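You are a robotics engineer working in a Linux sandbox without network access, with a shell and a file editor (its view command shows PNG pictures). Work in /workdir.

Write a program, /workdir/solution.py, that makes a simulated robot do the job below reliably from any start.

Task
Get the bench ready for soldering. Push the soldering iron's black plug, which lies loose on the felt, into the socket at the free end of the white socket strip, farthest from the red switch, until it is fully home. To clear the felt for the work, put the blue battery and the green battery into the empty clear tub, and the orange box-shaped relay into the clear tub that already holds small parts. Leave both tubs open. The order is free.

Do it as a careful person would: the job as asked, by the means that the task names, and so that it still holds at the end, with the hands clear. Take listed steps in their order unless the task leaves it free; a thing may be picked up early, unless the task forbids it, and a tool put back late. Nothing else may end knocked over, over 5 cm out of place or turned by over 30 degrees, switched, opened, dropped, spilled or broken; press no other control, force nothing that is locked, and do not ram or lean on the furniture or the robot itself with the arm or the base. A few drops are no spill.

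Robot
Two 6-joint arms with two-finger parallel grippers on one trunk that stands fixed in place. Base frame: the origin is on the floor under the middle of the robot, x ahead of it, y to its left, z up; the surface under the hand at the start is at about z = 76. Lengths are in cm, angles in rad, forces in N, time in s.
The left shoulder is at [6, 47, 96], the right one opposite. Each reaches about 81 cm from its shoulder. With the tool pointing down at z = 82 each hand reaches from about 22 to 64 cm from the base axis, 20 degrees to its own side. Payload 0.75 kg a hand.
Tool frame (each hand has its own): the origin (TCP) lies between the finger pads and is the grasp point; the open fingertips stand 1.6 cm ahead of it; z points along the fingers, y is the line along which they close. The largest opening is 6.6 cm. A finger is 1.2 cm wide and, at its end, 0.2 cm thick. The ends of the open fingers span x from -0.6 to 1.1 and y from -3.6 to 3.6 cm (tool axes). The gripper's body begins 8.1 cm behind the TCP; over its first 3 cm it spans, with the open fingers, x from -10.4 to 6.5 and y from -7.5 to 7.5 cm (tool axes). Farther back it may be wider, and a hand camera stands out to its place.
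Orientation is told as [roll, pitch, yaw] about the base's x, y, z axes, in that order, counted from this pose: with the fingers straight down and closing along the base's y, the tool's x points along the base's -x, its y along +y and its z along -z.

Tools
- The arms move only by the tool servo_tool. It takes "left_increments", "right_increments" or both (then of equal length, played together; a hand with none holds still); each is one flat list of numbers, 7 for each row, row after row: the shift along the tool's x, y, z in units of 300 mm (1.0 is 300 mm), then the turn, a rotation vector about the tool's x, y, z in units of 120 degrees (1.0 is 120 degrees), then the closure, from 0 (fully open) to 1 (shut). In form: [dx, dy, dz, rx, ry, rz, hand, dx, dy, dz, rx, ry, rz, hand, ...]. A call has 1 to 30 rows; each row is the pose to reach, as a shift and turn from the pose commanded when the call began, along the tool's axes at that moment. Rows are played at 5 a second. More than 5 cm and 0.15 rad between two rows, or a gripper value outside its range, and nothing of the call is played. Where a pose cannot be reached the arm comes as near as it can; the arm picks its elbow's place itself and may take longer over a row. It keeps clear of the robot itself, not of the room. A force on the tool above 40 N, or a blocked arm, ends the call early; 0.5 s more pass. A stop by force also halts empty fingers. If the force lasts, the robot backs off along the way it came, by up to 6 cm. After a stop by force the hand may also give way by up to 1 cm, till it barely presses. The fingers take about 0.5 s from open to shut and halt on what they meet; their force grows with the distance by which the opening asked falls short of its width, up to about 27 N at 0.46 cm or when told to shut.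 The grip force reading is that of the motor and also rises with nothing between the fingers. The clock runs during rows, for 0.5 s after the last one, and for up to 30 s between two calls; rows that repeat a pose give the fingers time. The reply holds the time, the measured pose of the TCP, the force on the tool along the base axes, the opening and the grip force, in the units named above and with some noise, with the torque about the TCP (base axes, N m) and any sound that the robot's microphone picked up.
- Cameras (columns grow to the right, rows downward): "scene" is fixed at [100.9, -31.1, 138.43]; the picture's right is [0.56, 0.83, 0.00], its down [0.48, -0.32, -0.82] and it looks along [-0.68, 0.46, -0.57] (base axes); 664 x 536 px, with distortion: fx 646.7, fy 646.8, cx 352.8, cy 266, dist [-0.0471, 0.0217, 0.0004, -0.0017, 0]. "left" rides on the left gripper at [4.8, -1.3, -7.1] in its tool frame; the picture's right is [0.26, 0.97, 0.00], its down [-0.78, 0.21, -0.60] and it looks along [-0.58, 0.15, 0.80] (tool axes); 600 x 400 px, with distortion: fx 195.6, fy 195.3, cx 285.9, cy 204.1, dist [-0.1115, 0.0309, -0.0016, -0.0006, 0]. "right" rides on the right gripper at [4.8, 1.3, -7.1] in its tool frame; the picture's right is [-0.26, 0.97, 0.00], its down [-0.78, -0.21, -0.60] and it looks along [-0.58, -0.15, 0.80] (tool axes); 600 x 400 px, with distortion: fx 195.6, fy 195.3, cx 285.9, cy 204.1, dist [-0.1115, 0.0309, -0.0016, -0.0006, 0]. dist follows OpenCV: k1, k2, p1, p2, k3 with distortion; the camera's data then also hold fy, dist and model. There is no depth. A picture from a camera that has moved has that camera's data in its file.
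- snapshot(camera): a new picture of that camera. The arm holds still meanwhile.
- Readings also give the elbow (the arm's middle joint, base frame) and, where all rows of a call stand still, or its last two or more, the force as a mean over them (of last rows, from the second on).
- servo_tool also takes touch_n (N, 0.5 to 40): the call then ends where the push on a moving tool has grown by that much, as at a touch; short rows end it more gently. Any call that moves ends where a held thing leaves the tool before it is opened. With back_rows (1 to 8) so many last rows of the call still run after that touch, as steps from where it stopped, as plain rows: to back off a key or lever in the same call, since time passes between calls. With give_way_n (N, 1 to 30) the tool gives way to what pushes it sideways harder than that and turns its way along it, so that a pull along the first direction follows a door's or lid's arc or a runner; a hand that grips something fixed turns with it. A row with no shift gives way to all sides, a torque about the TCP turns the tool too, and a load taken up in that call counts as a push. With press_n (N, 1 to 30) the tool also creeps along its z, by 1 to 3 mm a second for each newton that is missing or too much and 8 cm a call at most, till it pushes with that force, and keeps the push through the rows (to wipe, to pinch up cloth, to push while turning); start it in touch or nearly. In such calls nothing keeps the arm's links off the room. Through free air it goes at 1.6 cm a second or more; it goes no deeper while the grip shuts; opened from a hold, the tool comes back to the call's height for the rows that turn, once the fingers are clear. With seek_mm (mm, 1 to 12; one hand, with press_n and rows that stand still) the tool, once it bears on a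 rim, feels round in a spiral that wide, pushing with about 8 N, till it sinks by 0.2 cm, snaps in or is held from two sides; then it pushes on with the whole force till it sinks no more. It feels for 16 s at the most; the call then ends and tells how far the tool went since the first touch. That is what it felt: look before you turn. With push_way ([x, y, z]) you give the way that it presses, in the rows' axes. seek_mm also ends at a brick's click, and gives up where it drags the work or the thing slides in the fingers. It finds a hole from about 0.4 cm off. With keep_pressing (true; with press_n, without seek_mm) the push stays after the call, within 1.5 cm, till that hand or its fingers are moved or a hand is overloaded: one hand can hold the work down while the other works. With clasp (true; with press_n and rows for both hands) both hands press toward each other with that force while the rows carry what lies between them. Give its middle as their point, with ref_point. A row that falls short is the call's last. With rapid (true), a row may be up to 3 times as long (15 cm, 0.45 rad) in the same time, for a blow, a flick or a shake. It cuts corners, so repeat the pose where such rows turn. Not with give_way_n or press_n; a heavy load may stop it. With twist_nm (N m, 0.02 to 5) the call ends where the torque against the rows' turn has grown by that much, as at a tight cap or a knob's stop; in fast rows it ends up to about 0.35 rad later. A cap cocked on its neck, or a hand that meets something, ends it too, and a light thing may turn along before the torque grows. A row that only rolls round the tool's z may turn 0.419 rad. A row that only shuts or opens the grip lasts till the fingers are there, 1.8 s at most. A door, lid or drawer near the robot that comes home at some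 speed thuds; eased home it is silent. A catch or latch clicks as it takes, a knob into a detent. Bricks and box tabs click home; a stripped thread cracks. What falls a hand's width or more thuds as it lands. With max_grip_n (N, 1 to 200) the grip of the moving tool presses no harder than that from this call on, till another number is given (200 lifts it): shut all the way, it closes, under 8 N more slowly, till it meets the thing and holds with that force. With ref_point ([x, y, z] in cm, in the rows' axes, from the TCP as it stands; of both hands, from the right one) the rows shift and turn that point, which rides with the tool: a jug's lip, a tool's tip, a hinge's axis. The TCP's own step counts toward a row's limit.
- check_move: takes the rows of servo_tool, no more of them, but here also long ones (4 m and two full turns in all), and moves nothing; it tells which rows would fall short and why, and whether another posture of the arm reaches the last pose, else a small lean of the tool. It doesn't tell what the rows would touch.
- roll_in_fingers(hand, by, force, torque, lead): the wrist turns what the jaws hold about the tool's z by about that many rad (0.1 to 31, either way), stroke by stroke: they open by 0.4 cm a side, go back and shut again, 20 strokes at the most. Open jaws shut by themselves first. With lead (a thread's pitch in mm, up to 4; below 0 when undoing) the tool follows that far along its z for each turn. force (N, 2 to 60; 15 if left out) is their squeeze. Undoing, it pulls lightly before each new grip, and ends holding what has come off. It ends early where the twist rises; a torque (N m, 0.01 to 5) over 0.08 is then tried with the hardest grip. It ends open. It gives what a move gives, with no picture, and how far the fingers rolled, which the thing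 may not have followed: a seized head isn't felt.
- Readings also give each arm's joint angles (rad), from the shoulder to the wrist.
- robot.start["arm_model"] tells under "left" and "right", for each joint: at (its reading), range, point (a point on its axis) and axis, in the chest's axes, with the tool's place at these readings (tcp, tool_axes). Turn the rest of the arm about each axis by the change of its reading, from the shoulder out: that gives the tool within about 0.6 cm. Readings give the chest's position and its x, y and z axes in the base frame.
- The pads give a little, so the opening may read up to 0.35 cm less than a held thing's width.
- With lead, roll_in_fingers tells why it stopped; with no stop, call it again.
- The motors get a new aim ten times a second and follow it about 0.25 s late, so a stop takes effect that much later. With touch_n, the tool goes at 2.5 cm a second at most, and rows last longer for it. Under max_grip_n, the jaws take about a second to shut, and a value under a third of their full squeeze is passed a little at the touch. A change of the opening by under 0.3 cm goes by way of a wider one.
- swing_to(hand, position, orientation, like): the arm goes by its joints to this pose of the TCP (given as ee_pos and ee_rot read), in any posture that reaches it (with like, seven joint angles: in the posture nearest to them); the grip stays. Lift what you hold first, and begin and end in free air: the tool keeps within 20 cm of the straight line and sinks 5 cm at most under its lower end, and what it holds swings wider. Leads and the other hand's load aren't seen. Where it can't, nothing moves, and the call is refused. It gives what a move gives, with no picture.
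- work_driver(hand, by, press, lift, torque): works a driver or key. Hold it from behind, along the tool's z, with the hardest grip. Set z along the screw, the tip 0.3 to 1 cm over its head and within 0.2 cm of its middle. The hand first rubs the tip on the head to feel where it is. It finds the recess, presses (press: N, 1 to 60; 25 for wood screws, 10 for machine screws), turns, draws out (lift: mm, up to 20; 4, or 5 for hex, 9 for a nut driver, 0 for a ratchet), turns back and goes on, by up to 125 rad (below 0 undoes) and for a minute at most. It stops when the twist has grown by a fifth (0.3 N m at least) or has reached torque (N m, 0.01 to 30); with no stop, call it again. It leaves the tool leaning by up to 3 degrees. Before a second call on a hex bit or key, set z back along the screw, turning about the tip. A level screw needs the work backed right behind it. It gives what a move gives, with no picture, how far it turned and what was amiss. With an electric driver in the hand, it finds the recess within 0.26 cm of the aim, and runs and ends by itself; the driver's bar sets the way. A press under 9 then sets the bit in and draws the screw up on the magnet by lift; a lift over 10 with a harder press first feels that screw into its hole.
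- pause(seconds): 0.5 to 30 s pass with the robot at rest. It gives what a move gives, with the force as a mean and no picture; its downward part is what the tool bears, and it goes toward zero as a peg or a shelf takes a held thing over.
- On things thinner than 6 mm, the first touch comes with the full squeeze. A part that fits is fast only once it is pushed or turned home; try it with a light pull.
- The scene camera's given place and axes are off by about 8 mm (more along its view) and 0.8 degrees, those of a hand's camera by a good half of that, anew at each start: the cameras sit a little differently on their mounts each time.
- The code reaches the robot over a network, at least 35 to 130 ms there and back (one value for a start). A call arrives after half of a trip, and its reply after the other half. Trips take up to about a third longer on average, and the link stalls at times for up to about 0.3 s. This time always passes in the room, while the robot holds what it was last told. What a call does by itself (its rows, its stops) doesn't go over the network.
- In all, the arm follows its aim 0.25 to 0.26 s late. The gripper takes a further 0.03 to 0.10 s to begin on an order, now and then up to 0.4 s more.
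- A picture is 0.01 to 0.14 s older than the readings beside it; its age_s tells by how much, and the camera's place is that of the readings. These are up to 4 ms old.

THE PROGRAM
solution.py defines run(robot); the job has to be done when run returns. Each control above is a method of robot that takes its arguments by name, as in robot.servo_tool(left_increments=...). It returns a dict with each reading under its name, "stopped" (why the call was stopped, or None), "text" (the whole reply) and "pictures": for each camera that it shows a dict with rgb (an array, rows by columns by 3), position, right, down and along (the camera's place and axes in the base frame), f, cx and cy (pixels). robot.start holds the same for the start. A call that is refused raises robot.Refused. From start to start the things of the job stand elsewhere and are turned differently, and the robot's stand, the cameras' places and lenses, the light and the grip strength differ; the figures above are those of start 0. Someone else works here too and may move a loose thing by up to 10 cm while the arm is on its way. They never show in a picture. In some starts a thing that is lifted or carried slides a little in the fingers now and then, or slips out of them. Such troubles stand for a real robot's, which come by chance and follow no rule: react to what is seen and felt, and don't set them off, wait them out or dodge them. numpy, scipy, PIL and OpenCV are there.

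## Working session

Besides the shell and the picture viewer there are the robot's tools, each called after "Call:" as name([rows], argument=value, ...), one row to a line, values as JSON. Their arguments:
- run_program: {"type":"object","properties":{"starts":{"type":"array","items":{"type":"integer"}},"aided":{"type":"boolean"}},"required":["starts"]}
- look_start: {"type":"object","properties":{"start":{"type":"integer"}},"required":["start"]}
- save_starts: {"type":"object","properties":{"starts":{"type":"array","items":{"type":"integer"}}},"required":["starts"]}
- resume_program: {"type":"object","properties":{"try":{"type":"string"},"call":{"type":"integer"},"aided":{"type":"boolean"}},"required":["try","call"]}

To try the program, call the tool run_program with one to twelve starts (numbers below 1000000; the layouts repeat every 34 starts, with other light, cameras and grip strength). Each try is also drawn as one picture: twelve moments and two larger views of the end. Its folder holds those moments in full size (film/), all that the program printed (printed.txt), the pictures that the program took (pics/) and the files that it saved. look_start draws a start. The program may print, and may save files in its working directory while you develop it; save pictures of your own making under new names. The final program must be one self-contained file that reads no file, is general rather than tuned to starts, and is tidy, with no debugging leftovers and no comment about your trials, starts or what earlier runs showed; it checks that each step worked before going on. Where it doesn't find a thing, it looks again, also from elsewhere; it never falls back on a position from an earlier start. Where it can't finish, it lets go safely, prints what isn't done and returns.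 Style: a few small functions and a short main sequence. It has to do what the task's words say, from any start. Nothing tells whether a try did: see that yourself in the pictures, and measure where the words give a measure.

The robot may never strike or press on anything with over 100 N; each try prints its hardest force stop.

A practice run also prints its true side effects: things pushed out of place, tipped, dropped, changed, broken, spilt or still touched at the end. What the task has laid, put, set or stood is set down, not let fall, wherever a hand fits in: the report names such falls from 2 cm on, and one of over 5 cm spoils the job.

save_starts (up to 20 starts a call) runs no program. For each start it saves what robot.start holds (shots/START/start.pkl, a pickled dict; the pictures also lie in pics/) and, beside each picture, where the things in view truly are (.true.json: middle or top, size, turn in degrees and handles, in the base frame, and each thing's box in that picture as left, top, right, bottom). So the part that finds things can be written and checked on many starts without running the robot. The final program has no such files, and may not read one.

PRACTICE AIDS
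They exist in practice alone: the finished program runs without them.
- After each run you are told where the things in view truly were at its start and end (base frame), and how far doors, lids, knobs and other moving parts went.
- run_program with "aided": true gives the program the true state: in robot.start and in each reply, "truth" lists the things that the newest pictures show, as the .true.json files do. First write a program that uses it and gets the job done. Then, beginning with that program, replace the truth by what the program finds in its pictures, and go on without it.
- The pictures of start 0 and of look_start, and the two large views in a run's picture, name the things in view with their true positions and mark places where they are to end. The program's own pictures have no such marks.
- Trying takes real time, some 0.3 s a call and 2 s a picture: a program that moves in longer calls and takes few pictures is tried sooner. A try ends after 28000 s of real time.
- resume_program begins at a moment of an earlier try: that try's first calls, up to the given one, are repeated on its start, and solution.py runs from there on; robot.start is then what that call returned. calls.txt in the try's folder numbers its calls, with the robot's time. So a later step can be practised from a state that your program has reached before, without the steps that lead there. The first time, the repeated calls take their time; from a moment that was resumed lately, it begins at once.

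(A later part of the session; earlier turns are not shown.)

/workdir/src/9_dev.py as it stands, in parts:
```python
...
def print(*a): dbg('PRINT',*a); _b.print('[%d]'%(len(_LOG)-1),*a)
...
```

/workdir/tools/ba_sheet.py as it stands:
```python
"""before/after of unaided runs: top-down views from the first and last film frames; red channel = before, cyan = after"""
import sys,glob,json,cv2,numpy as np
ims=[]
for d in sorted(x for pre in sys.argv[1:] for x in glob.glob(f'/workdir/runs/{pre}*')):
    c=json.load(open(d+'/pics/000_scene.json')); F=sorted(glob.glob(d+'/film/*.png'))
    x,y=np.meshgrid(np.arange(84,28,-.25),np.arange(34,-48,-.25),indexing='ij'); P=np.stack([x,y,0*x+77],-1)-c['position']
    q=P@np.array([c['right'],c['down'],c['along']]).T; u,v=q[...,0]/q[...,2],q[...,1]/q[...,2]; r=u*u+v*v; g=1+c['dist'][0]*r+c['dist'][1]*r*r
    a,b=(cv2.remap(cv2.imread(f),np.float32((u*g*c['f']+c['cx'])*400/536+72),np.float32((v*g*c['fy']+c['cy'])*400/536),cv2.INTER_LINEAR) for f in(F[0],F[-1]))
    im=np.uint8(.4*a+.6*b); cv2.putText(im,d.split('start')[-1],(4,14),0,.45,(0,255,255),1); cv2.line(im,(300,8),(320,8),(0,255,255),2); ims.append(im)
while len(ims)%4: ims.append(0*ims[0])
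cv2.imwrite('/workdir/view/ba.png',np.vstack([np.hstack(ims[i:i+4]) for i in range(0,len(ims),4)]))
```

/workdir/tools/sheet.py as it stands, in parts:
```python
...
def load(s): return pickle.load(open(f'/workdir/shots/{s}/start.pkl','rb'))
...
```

Call:
run_program(starts=[1083])

```text
start 1083: the program ran to its end; ended at 392 s after 283 calls; force stops 0; side effects: none; picture: runs/033_start1083/film.png
truly, at the start (base frame, cm): soldering iron plug middle [55.4, 8.1, 78.1], turned 16.0 degrees; socket middle [65.0, 14.0, 79.6], turned 90.0 degrees; penlight battery middle [35.5, -5.2, 76.7], turned 166.0 degrees; lidded spare tub middle [40.6, 15.2, 78.7], turned -25.0 degrees; penlight battery middle [47.5, 3.9, 76.7], turned 43.0 degrees; orange power relay middle [45.6, -24.6, 77.0], turned 173.0 degrees; clear parts tub middle [49.0, -16.0, 78.8], turned 90.0 degrees; small yellow transformer middle [46.4, -15.2, 77.0], turned 55.0 degrees; blue relay middle [49.1, -16.1, 78.3], turned -128.0 degrees; dark green capacitor middle [47.1, -13.5, 77.0], turned 90.0 degrees; pale yellow disc capacitor middle [48.5, -13.9, 77.6], turned 109.0 degrees; black capacitor middle [47.3, -18.3, 77.0], turned -145.0 degrees; dark purple capacitor middle [48.1, -15.8, 77.0], turned 140.0 degrees; dark grey inductor middle [48.7, -13.8, 76.9], turned 90.0 degrees; long black capacitor middle [49.9, -16.5, 77.0], turned 142.0 degrees; black transistor middle [49.0, -18.8, 76.6], turned 140.0 degrees
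truly, at the end (base frame, cm): soldering iron plug middle [65.8, 14.0, 80.4], turned 90.0 degrees; socket middle [65.0, 14.0, 79.6], turned 90.0 degrees; penlight battery middle [41.2, 14.7, 77.1], turned 140.0 degrees; lidded spare tub middle [40.6, 15.2, 78.7], turned -25.0 degrees; penlight battery middle [40.7, 15.1, 78.4], turned -119.0 degrees; orange power relay middle [50.0, -15.5, 80.1], turned 110.0 degrees; clear parts tub middle [49.1, -16.0, 78.8], turned 90.0 degrees; fume fan vanes middle [44.0, 55.3, 102.5], turned to -0.0 degrees (shut 0.0, open 180.0); cross screwdriver middle [35.0, -50.0, 77.5], turned 90.0 degrees; fume fan middle [44.0, 59.5, 95.9], turned 0.0 degrees; fume fan speed dial middle [44.0, 52.5, 80.7], turned to 0.0 degrees (shut 0.0, open 120.0); third right parts cabinet drawer middle [11.5, 65.9, 102.2], slid to 0.0 (shut 0.0, open 12.5); second right parts cabinet drawer middle [11.5, 65.9, 109.5], slid to 0.0 (shut 0.0, open 12.5); bottom right parts cabinet drawer middle [11.5, 65.9, 94.9], slid to 0.0 (shut 0.0, open 12.5); fume fan cord middle [52.9, 42.1, 77.0]; black capacitor middle [47.4, -18.3, 77.0], turned -145.0 degrees
truly, parts that move: fume fan vanes turns from 0 (shut) to 180 (open) degrees: -0 at the start, -0 to -0 on the way, -0 at the end; tweezers leg turns from 0 (shut) to 5 (open) degrees: -0 at the start, -0 to -0 on the way, -0 at the end; fume fan speed dial turns from 0 (shut) to 120 (open) degrees: 0 at the start, 0 to 0 on the way, 0 at the end; third right parts cabinet drawer slides from 0 (shut) to 125 (open) mm: 0 at the start, 0 to 0 on the way, 0 at the end; second right parts cabinet drawer slides from 0 (shut) to 125 (open) mm: 0 at the start, 0 to 0 on the way, 0 at the end; bottom right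 parts cabinet drawer slides from 0 (shut) to 125 (open) mm: 0 at the start, 0 to 0 on the way, 0 at the end; bench mains switch turns from -12 (shut) to 12 (open) degrees: -12 at the start, -12 to -12 on the way, -12 at the end; multimeter dial turns from 0 (shut) to 180 (open) degrees: 0 at the start, 0 to 0 on the way, 0 at the end
The bench is ready.
```

View /workdir/runs/033_start1083/film.png

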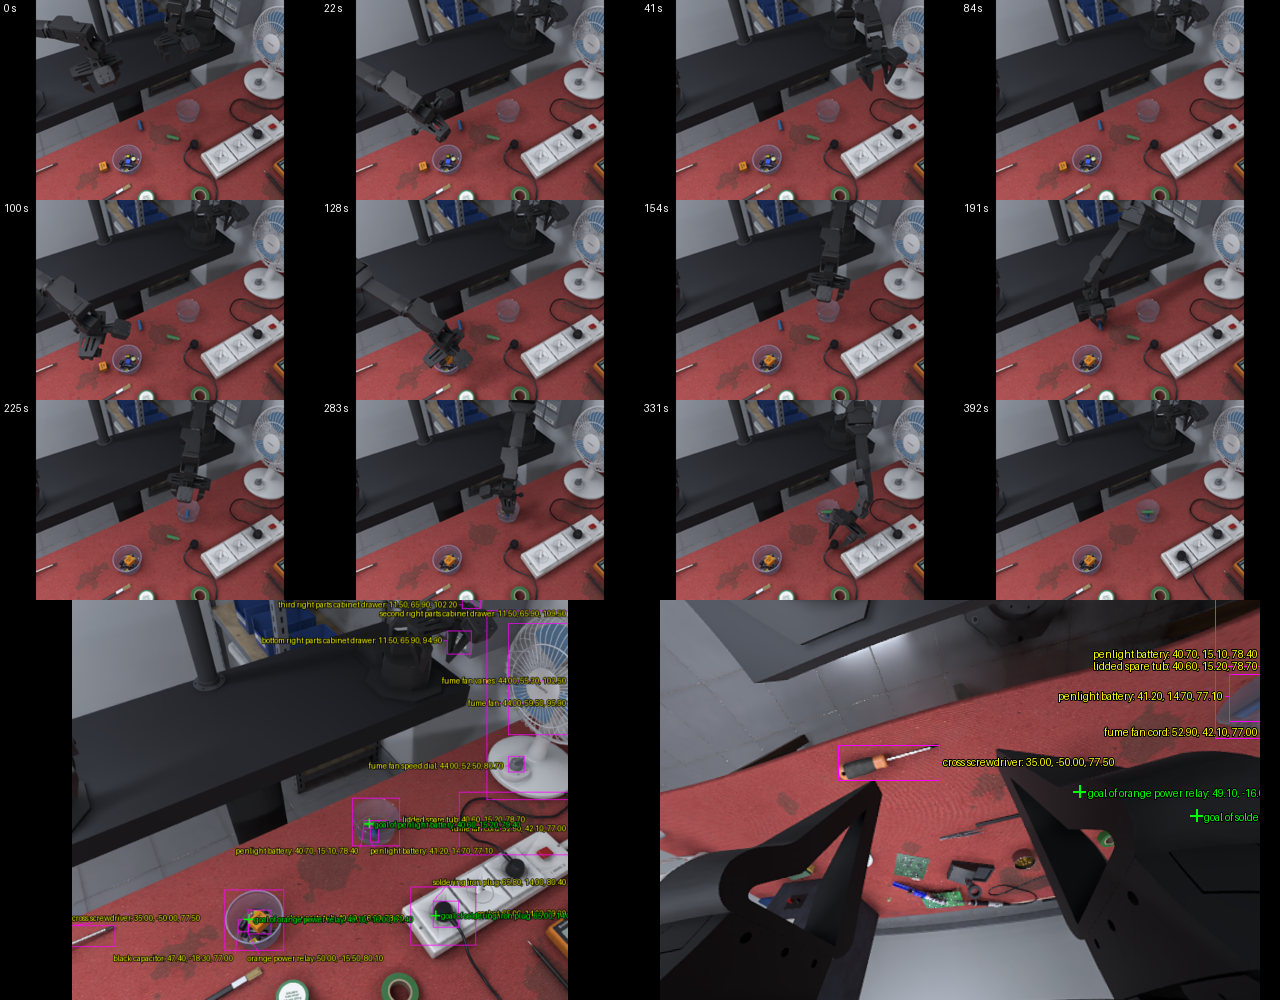

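```bash
cd /workdir; python3 tools/ba_sheet.py 033; python3 - <<'E'
import cv2, json, glob, numpy as np, os
d='runs/032_start1046/pics/'
names=['155_left','157_left','160_left','162_left','164_left','166_left','168_left','171_left','173_left','175_left','177_left','200_left','202_left','204_left','207_left','209_left']
ims=[]
for n in names:
    im=cv2.imread(d+n+'.png'); j=json.load(open(d+n+'.json'))
    print(n,{k:j[k] for k in j if k in('position','time_s','time')})
    im=cv2.resize(im,(450,300)); cv2.putText(im,n,(5,20),0,0.7,(0,255,255),2); ims.append(im)
rows=[np.hstack(ims[i:i+4]) for i in range(0,16,4)]
cv2.imwrite('view/t1046.png',np.vstack(rows))
E
ls runs/032_start1046/pics | grep png | wc -l; grep -c snapshot runs/032_start1046/calls.txt; ls runs/032_start1046/pics | grep png | nl | sed -n 30,70p; grep snapshot runs/032_start1046/calls.txt | nl | sed -n 28,66p
```

```text
155_left {'position': [44.72, 20.48, 95.38]}
157_left {'position': [44.87, 21.32, 98.39]}
160_left {'position': [44.92, 20.11, 98.55]}
162_left {'position': [45.22, 19.02, 98.51]}
164_left {'position': [42.42, 29.09, 110.3]}
166_left {'position': [42.34, 27.73, 110.5]}
168_left {'position': [42.92, 26.71, 110.61]}
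171_left {'position': [42.25, 29.65, 98.35]}
173_left {'position': [42.43, 27.97, 98.47]}
175_left {'position': [43.3, 26.49, 98.61]}
177_left {'position': [42.35, 27.64, 95.53]}
200_left {'position': [42.31, 29.12, 98.29]}
202_left {'position': [42.27, 28.02, 98.45]}
204_left {'position': [42.95, 26.92, 98.63]}
207_left {'position': [42.16, 29.05, 98.37]}
209_left {'position': [42.23, 27.79, 98.46]}
87
84
    30	072_right.png
    31	074_right.png
    32	078_right.png
    33	097_right.png
    34	114_right.png
    35	116_right.png
    36	119_right.png
    37	122_left.png
    38	125_left.png
    39	127_left.png
    40	129_left.png
    41	131_left.png
    42	134_left.png
    43	137_left.png
    44	155_left.png
    45	157_left.png
    46	160_left.png
    47	162_left.png
    48	164_left.png
    49	166_left.png
    50	168_left.png
    51	171_left.png
    52	173_left.png
    53	175_left.png
    54	177_left.png
    55	200_left.png
    56	202_left.png
    57	204_left.png
    58	207_left.png
    59	209_left.png
    60	211_left.png
    61	213_left.png
    62	215_left.png
    63	217_left.png
    64	221_left.png
    65	239_left.png
    66	260_left.png
    67	262_left.png
    68	264_left.png
    69	266_left.png
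    70	268_left.png
    28	61 98.2 s snapshot
    29	64 104.5 s snapshot
    30	80 126.0 s snapshot
    31	95 144.9 s snapshot
    32	97 146.7 s snapshot
    33	99 148.5 s snapshot
    34	102 155.9 s snapshot
    35	104 157.7 s snapshot
    36	106 159.6 s snapshot
    37	108 162.8 s snapshot
    38	110 164.7 s snapshot
    39	112 166.5 s snapshot
    40	115 172.7 s snapshot
    41	131 192.4 s snapshot
    42	133 194.1 s snapshot
    43	135 195.9 s snapshot
    44	137 197.8 s snapshot
    45	139 200.4 s snapshot
    46	141 202.5 s snapshot
    47	143 204.5 s snapshot
    48	145 208.0 s snapshot
    49	147 210.3 s snapshot
    50	149 212.7 s snapshot
    51	151 214.9 s snapshot
    52	172 239.2 s snapshot
    53	174 241.1 s snapshot
    54	176 242.9 s snapshot
    55	178 245.8 s snapshot
    56	180 247.6 s snapshot
    57	182 249.4 s snapshot
    58	184 253.1 s snapshot
    59	186 255.0 s snapshot
    60	188 256.8 s snapshot
    61	191 261.6 s snapshot
    62	208 286.6 s snapshot
    63	227 309.3 s snapshot
    64	229 311.1 s snapshot
    65	231 312.9 s snapshot
    66	233 315.4 s snapshot
```

```bash
cd /workdir; python3 - <<'E'
import cv2, json, numpy as np
d='runs/032_start1046/pics/'
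names=[('122_left',156),('125_left',158),('127_left',160),('129_left',163),('131_left',165),('134_left',167),('137_left',173),('155_left',192),('157_left',194)]
ims=[]
for n,t in names:
    im=cv2.imread(d+n+'.png'); j=json.load(open(d+n+'.json'))
    print(n,t,j['position'])
    cv2.putText(im,'%s %d s'%(n,t),(5,20),0,0.7,(0,255,255),2); ims.append(im)
cv2.imwrite('view/t1046.png',np.vstack([np.hstack(ims[i:i+3]) for i in range(0,9,3)]))
E
```

```text
122_left 156 [44.94, 21.09, 98.62]
125_left 158 [44.71, 19.92, 98.78]
127_left 160 [44.97, 18.9, 98.41]
129_left 163 [35.4, 19.77, 99.01]
131_left 165 [35.02, 18.87, 99.22]
134_left 167 [35.22, 17.54, 99.25]
137_left 173 [35.76, 20.32, 93.41]
155_left 192 [44.72, 20.48, 95.38]
157_left 194 [44.87, 21.32, 98.39]
```

View /workdir/view/t1046.png

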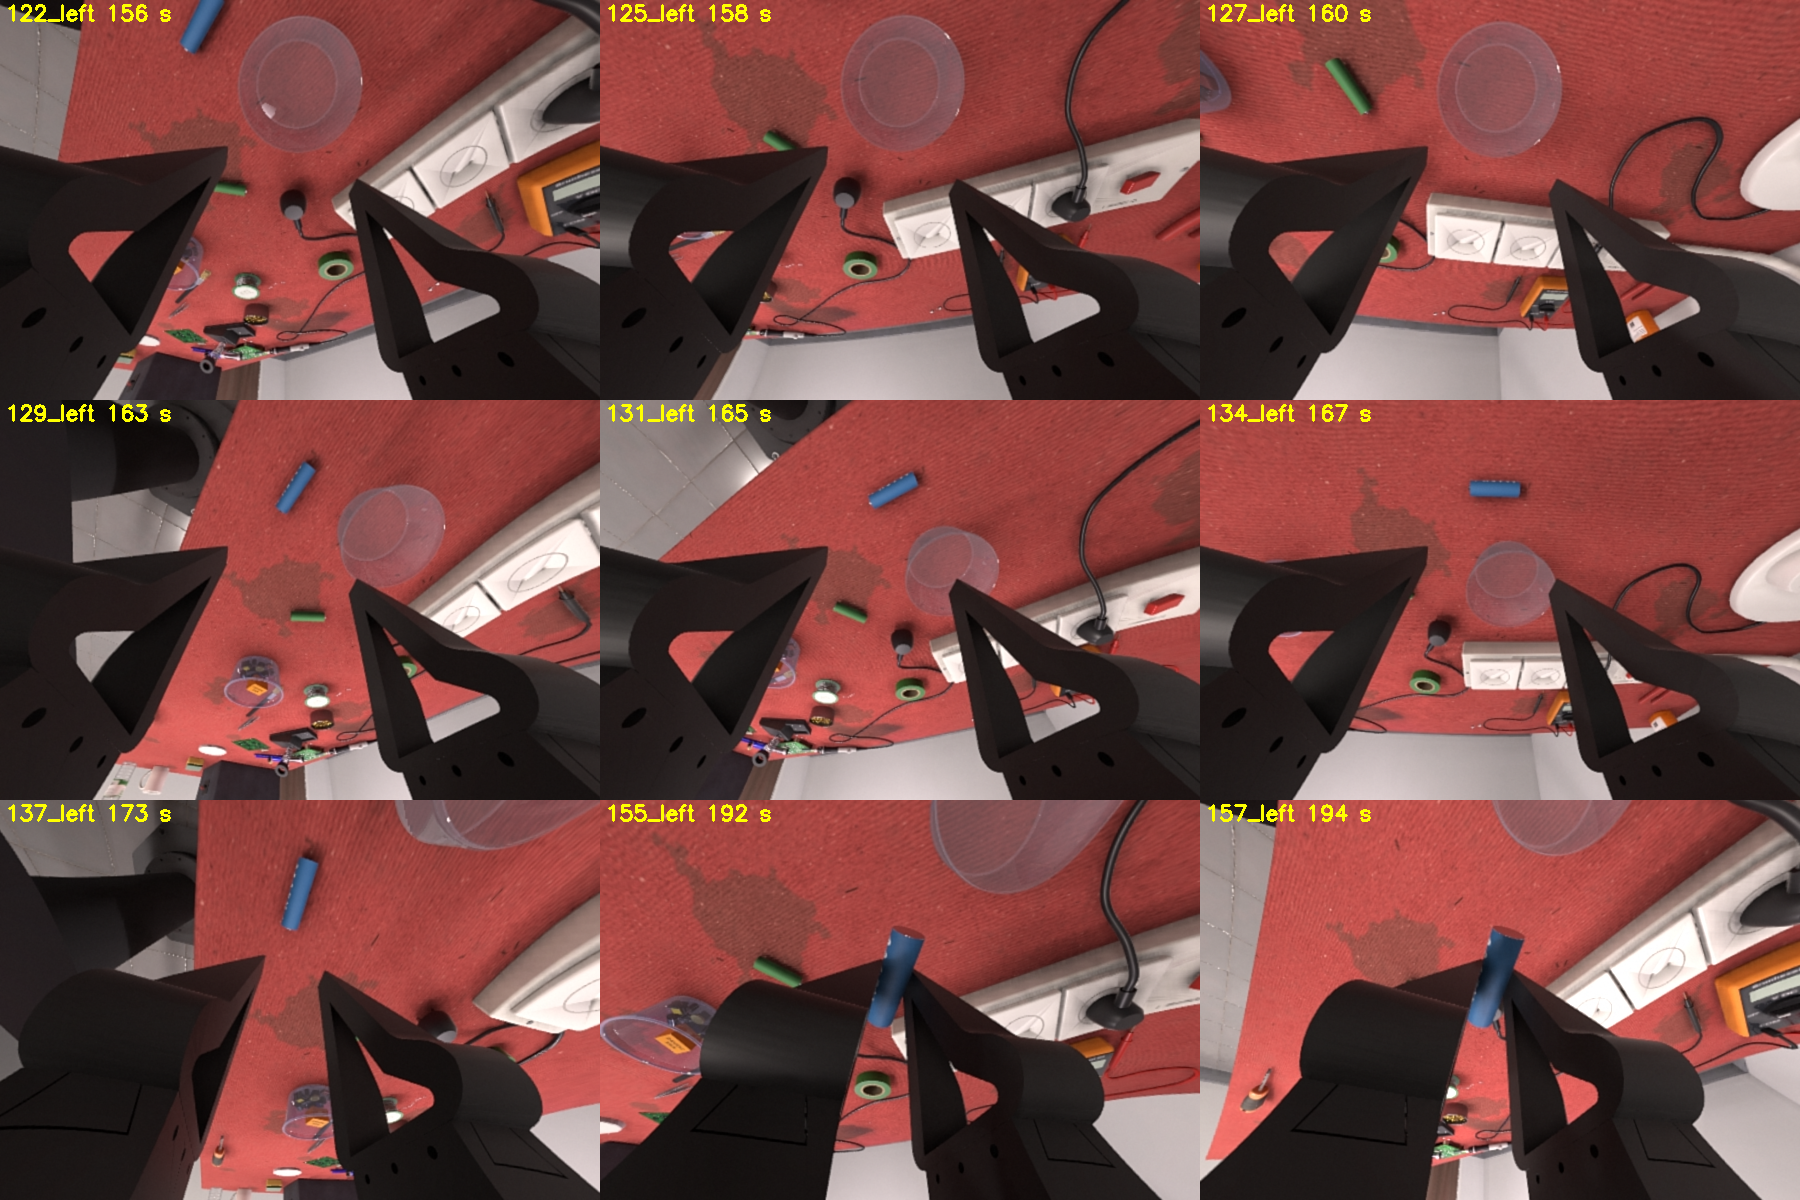

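View /workdir/view/ba.png

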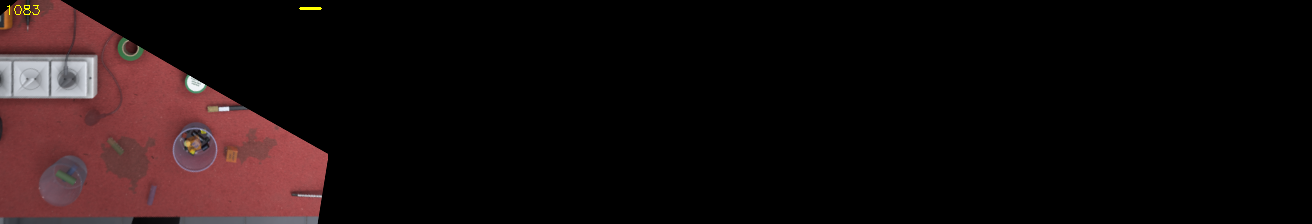

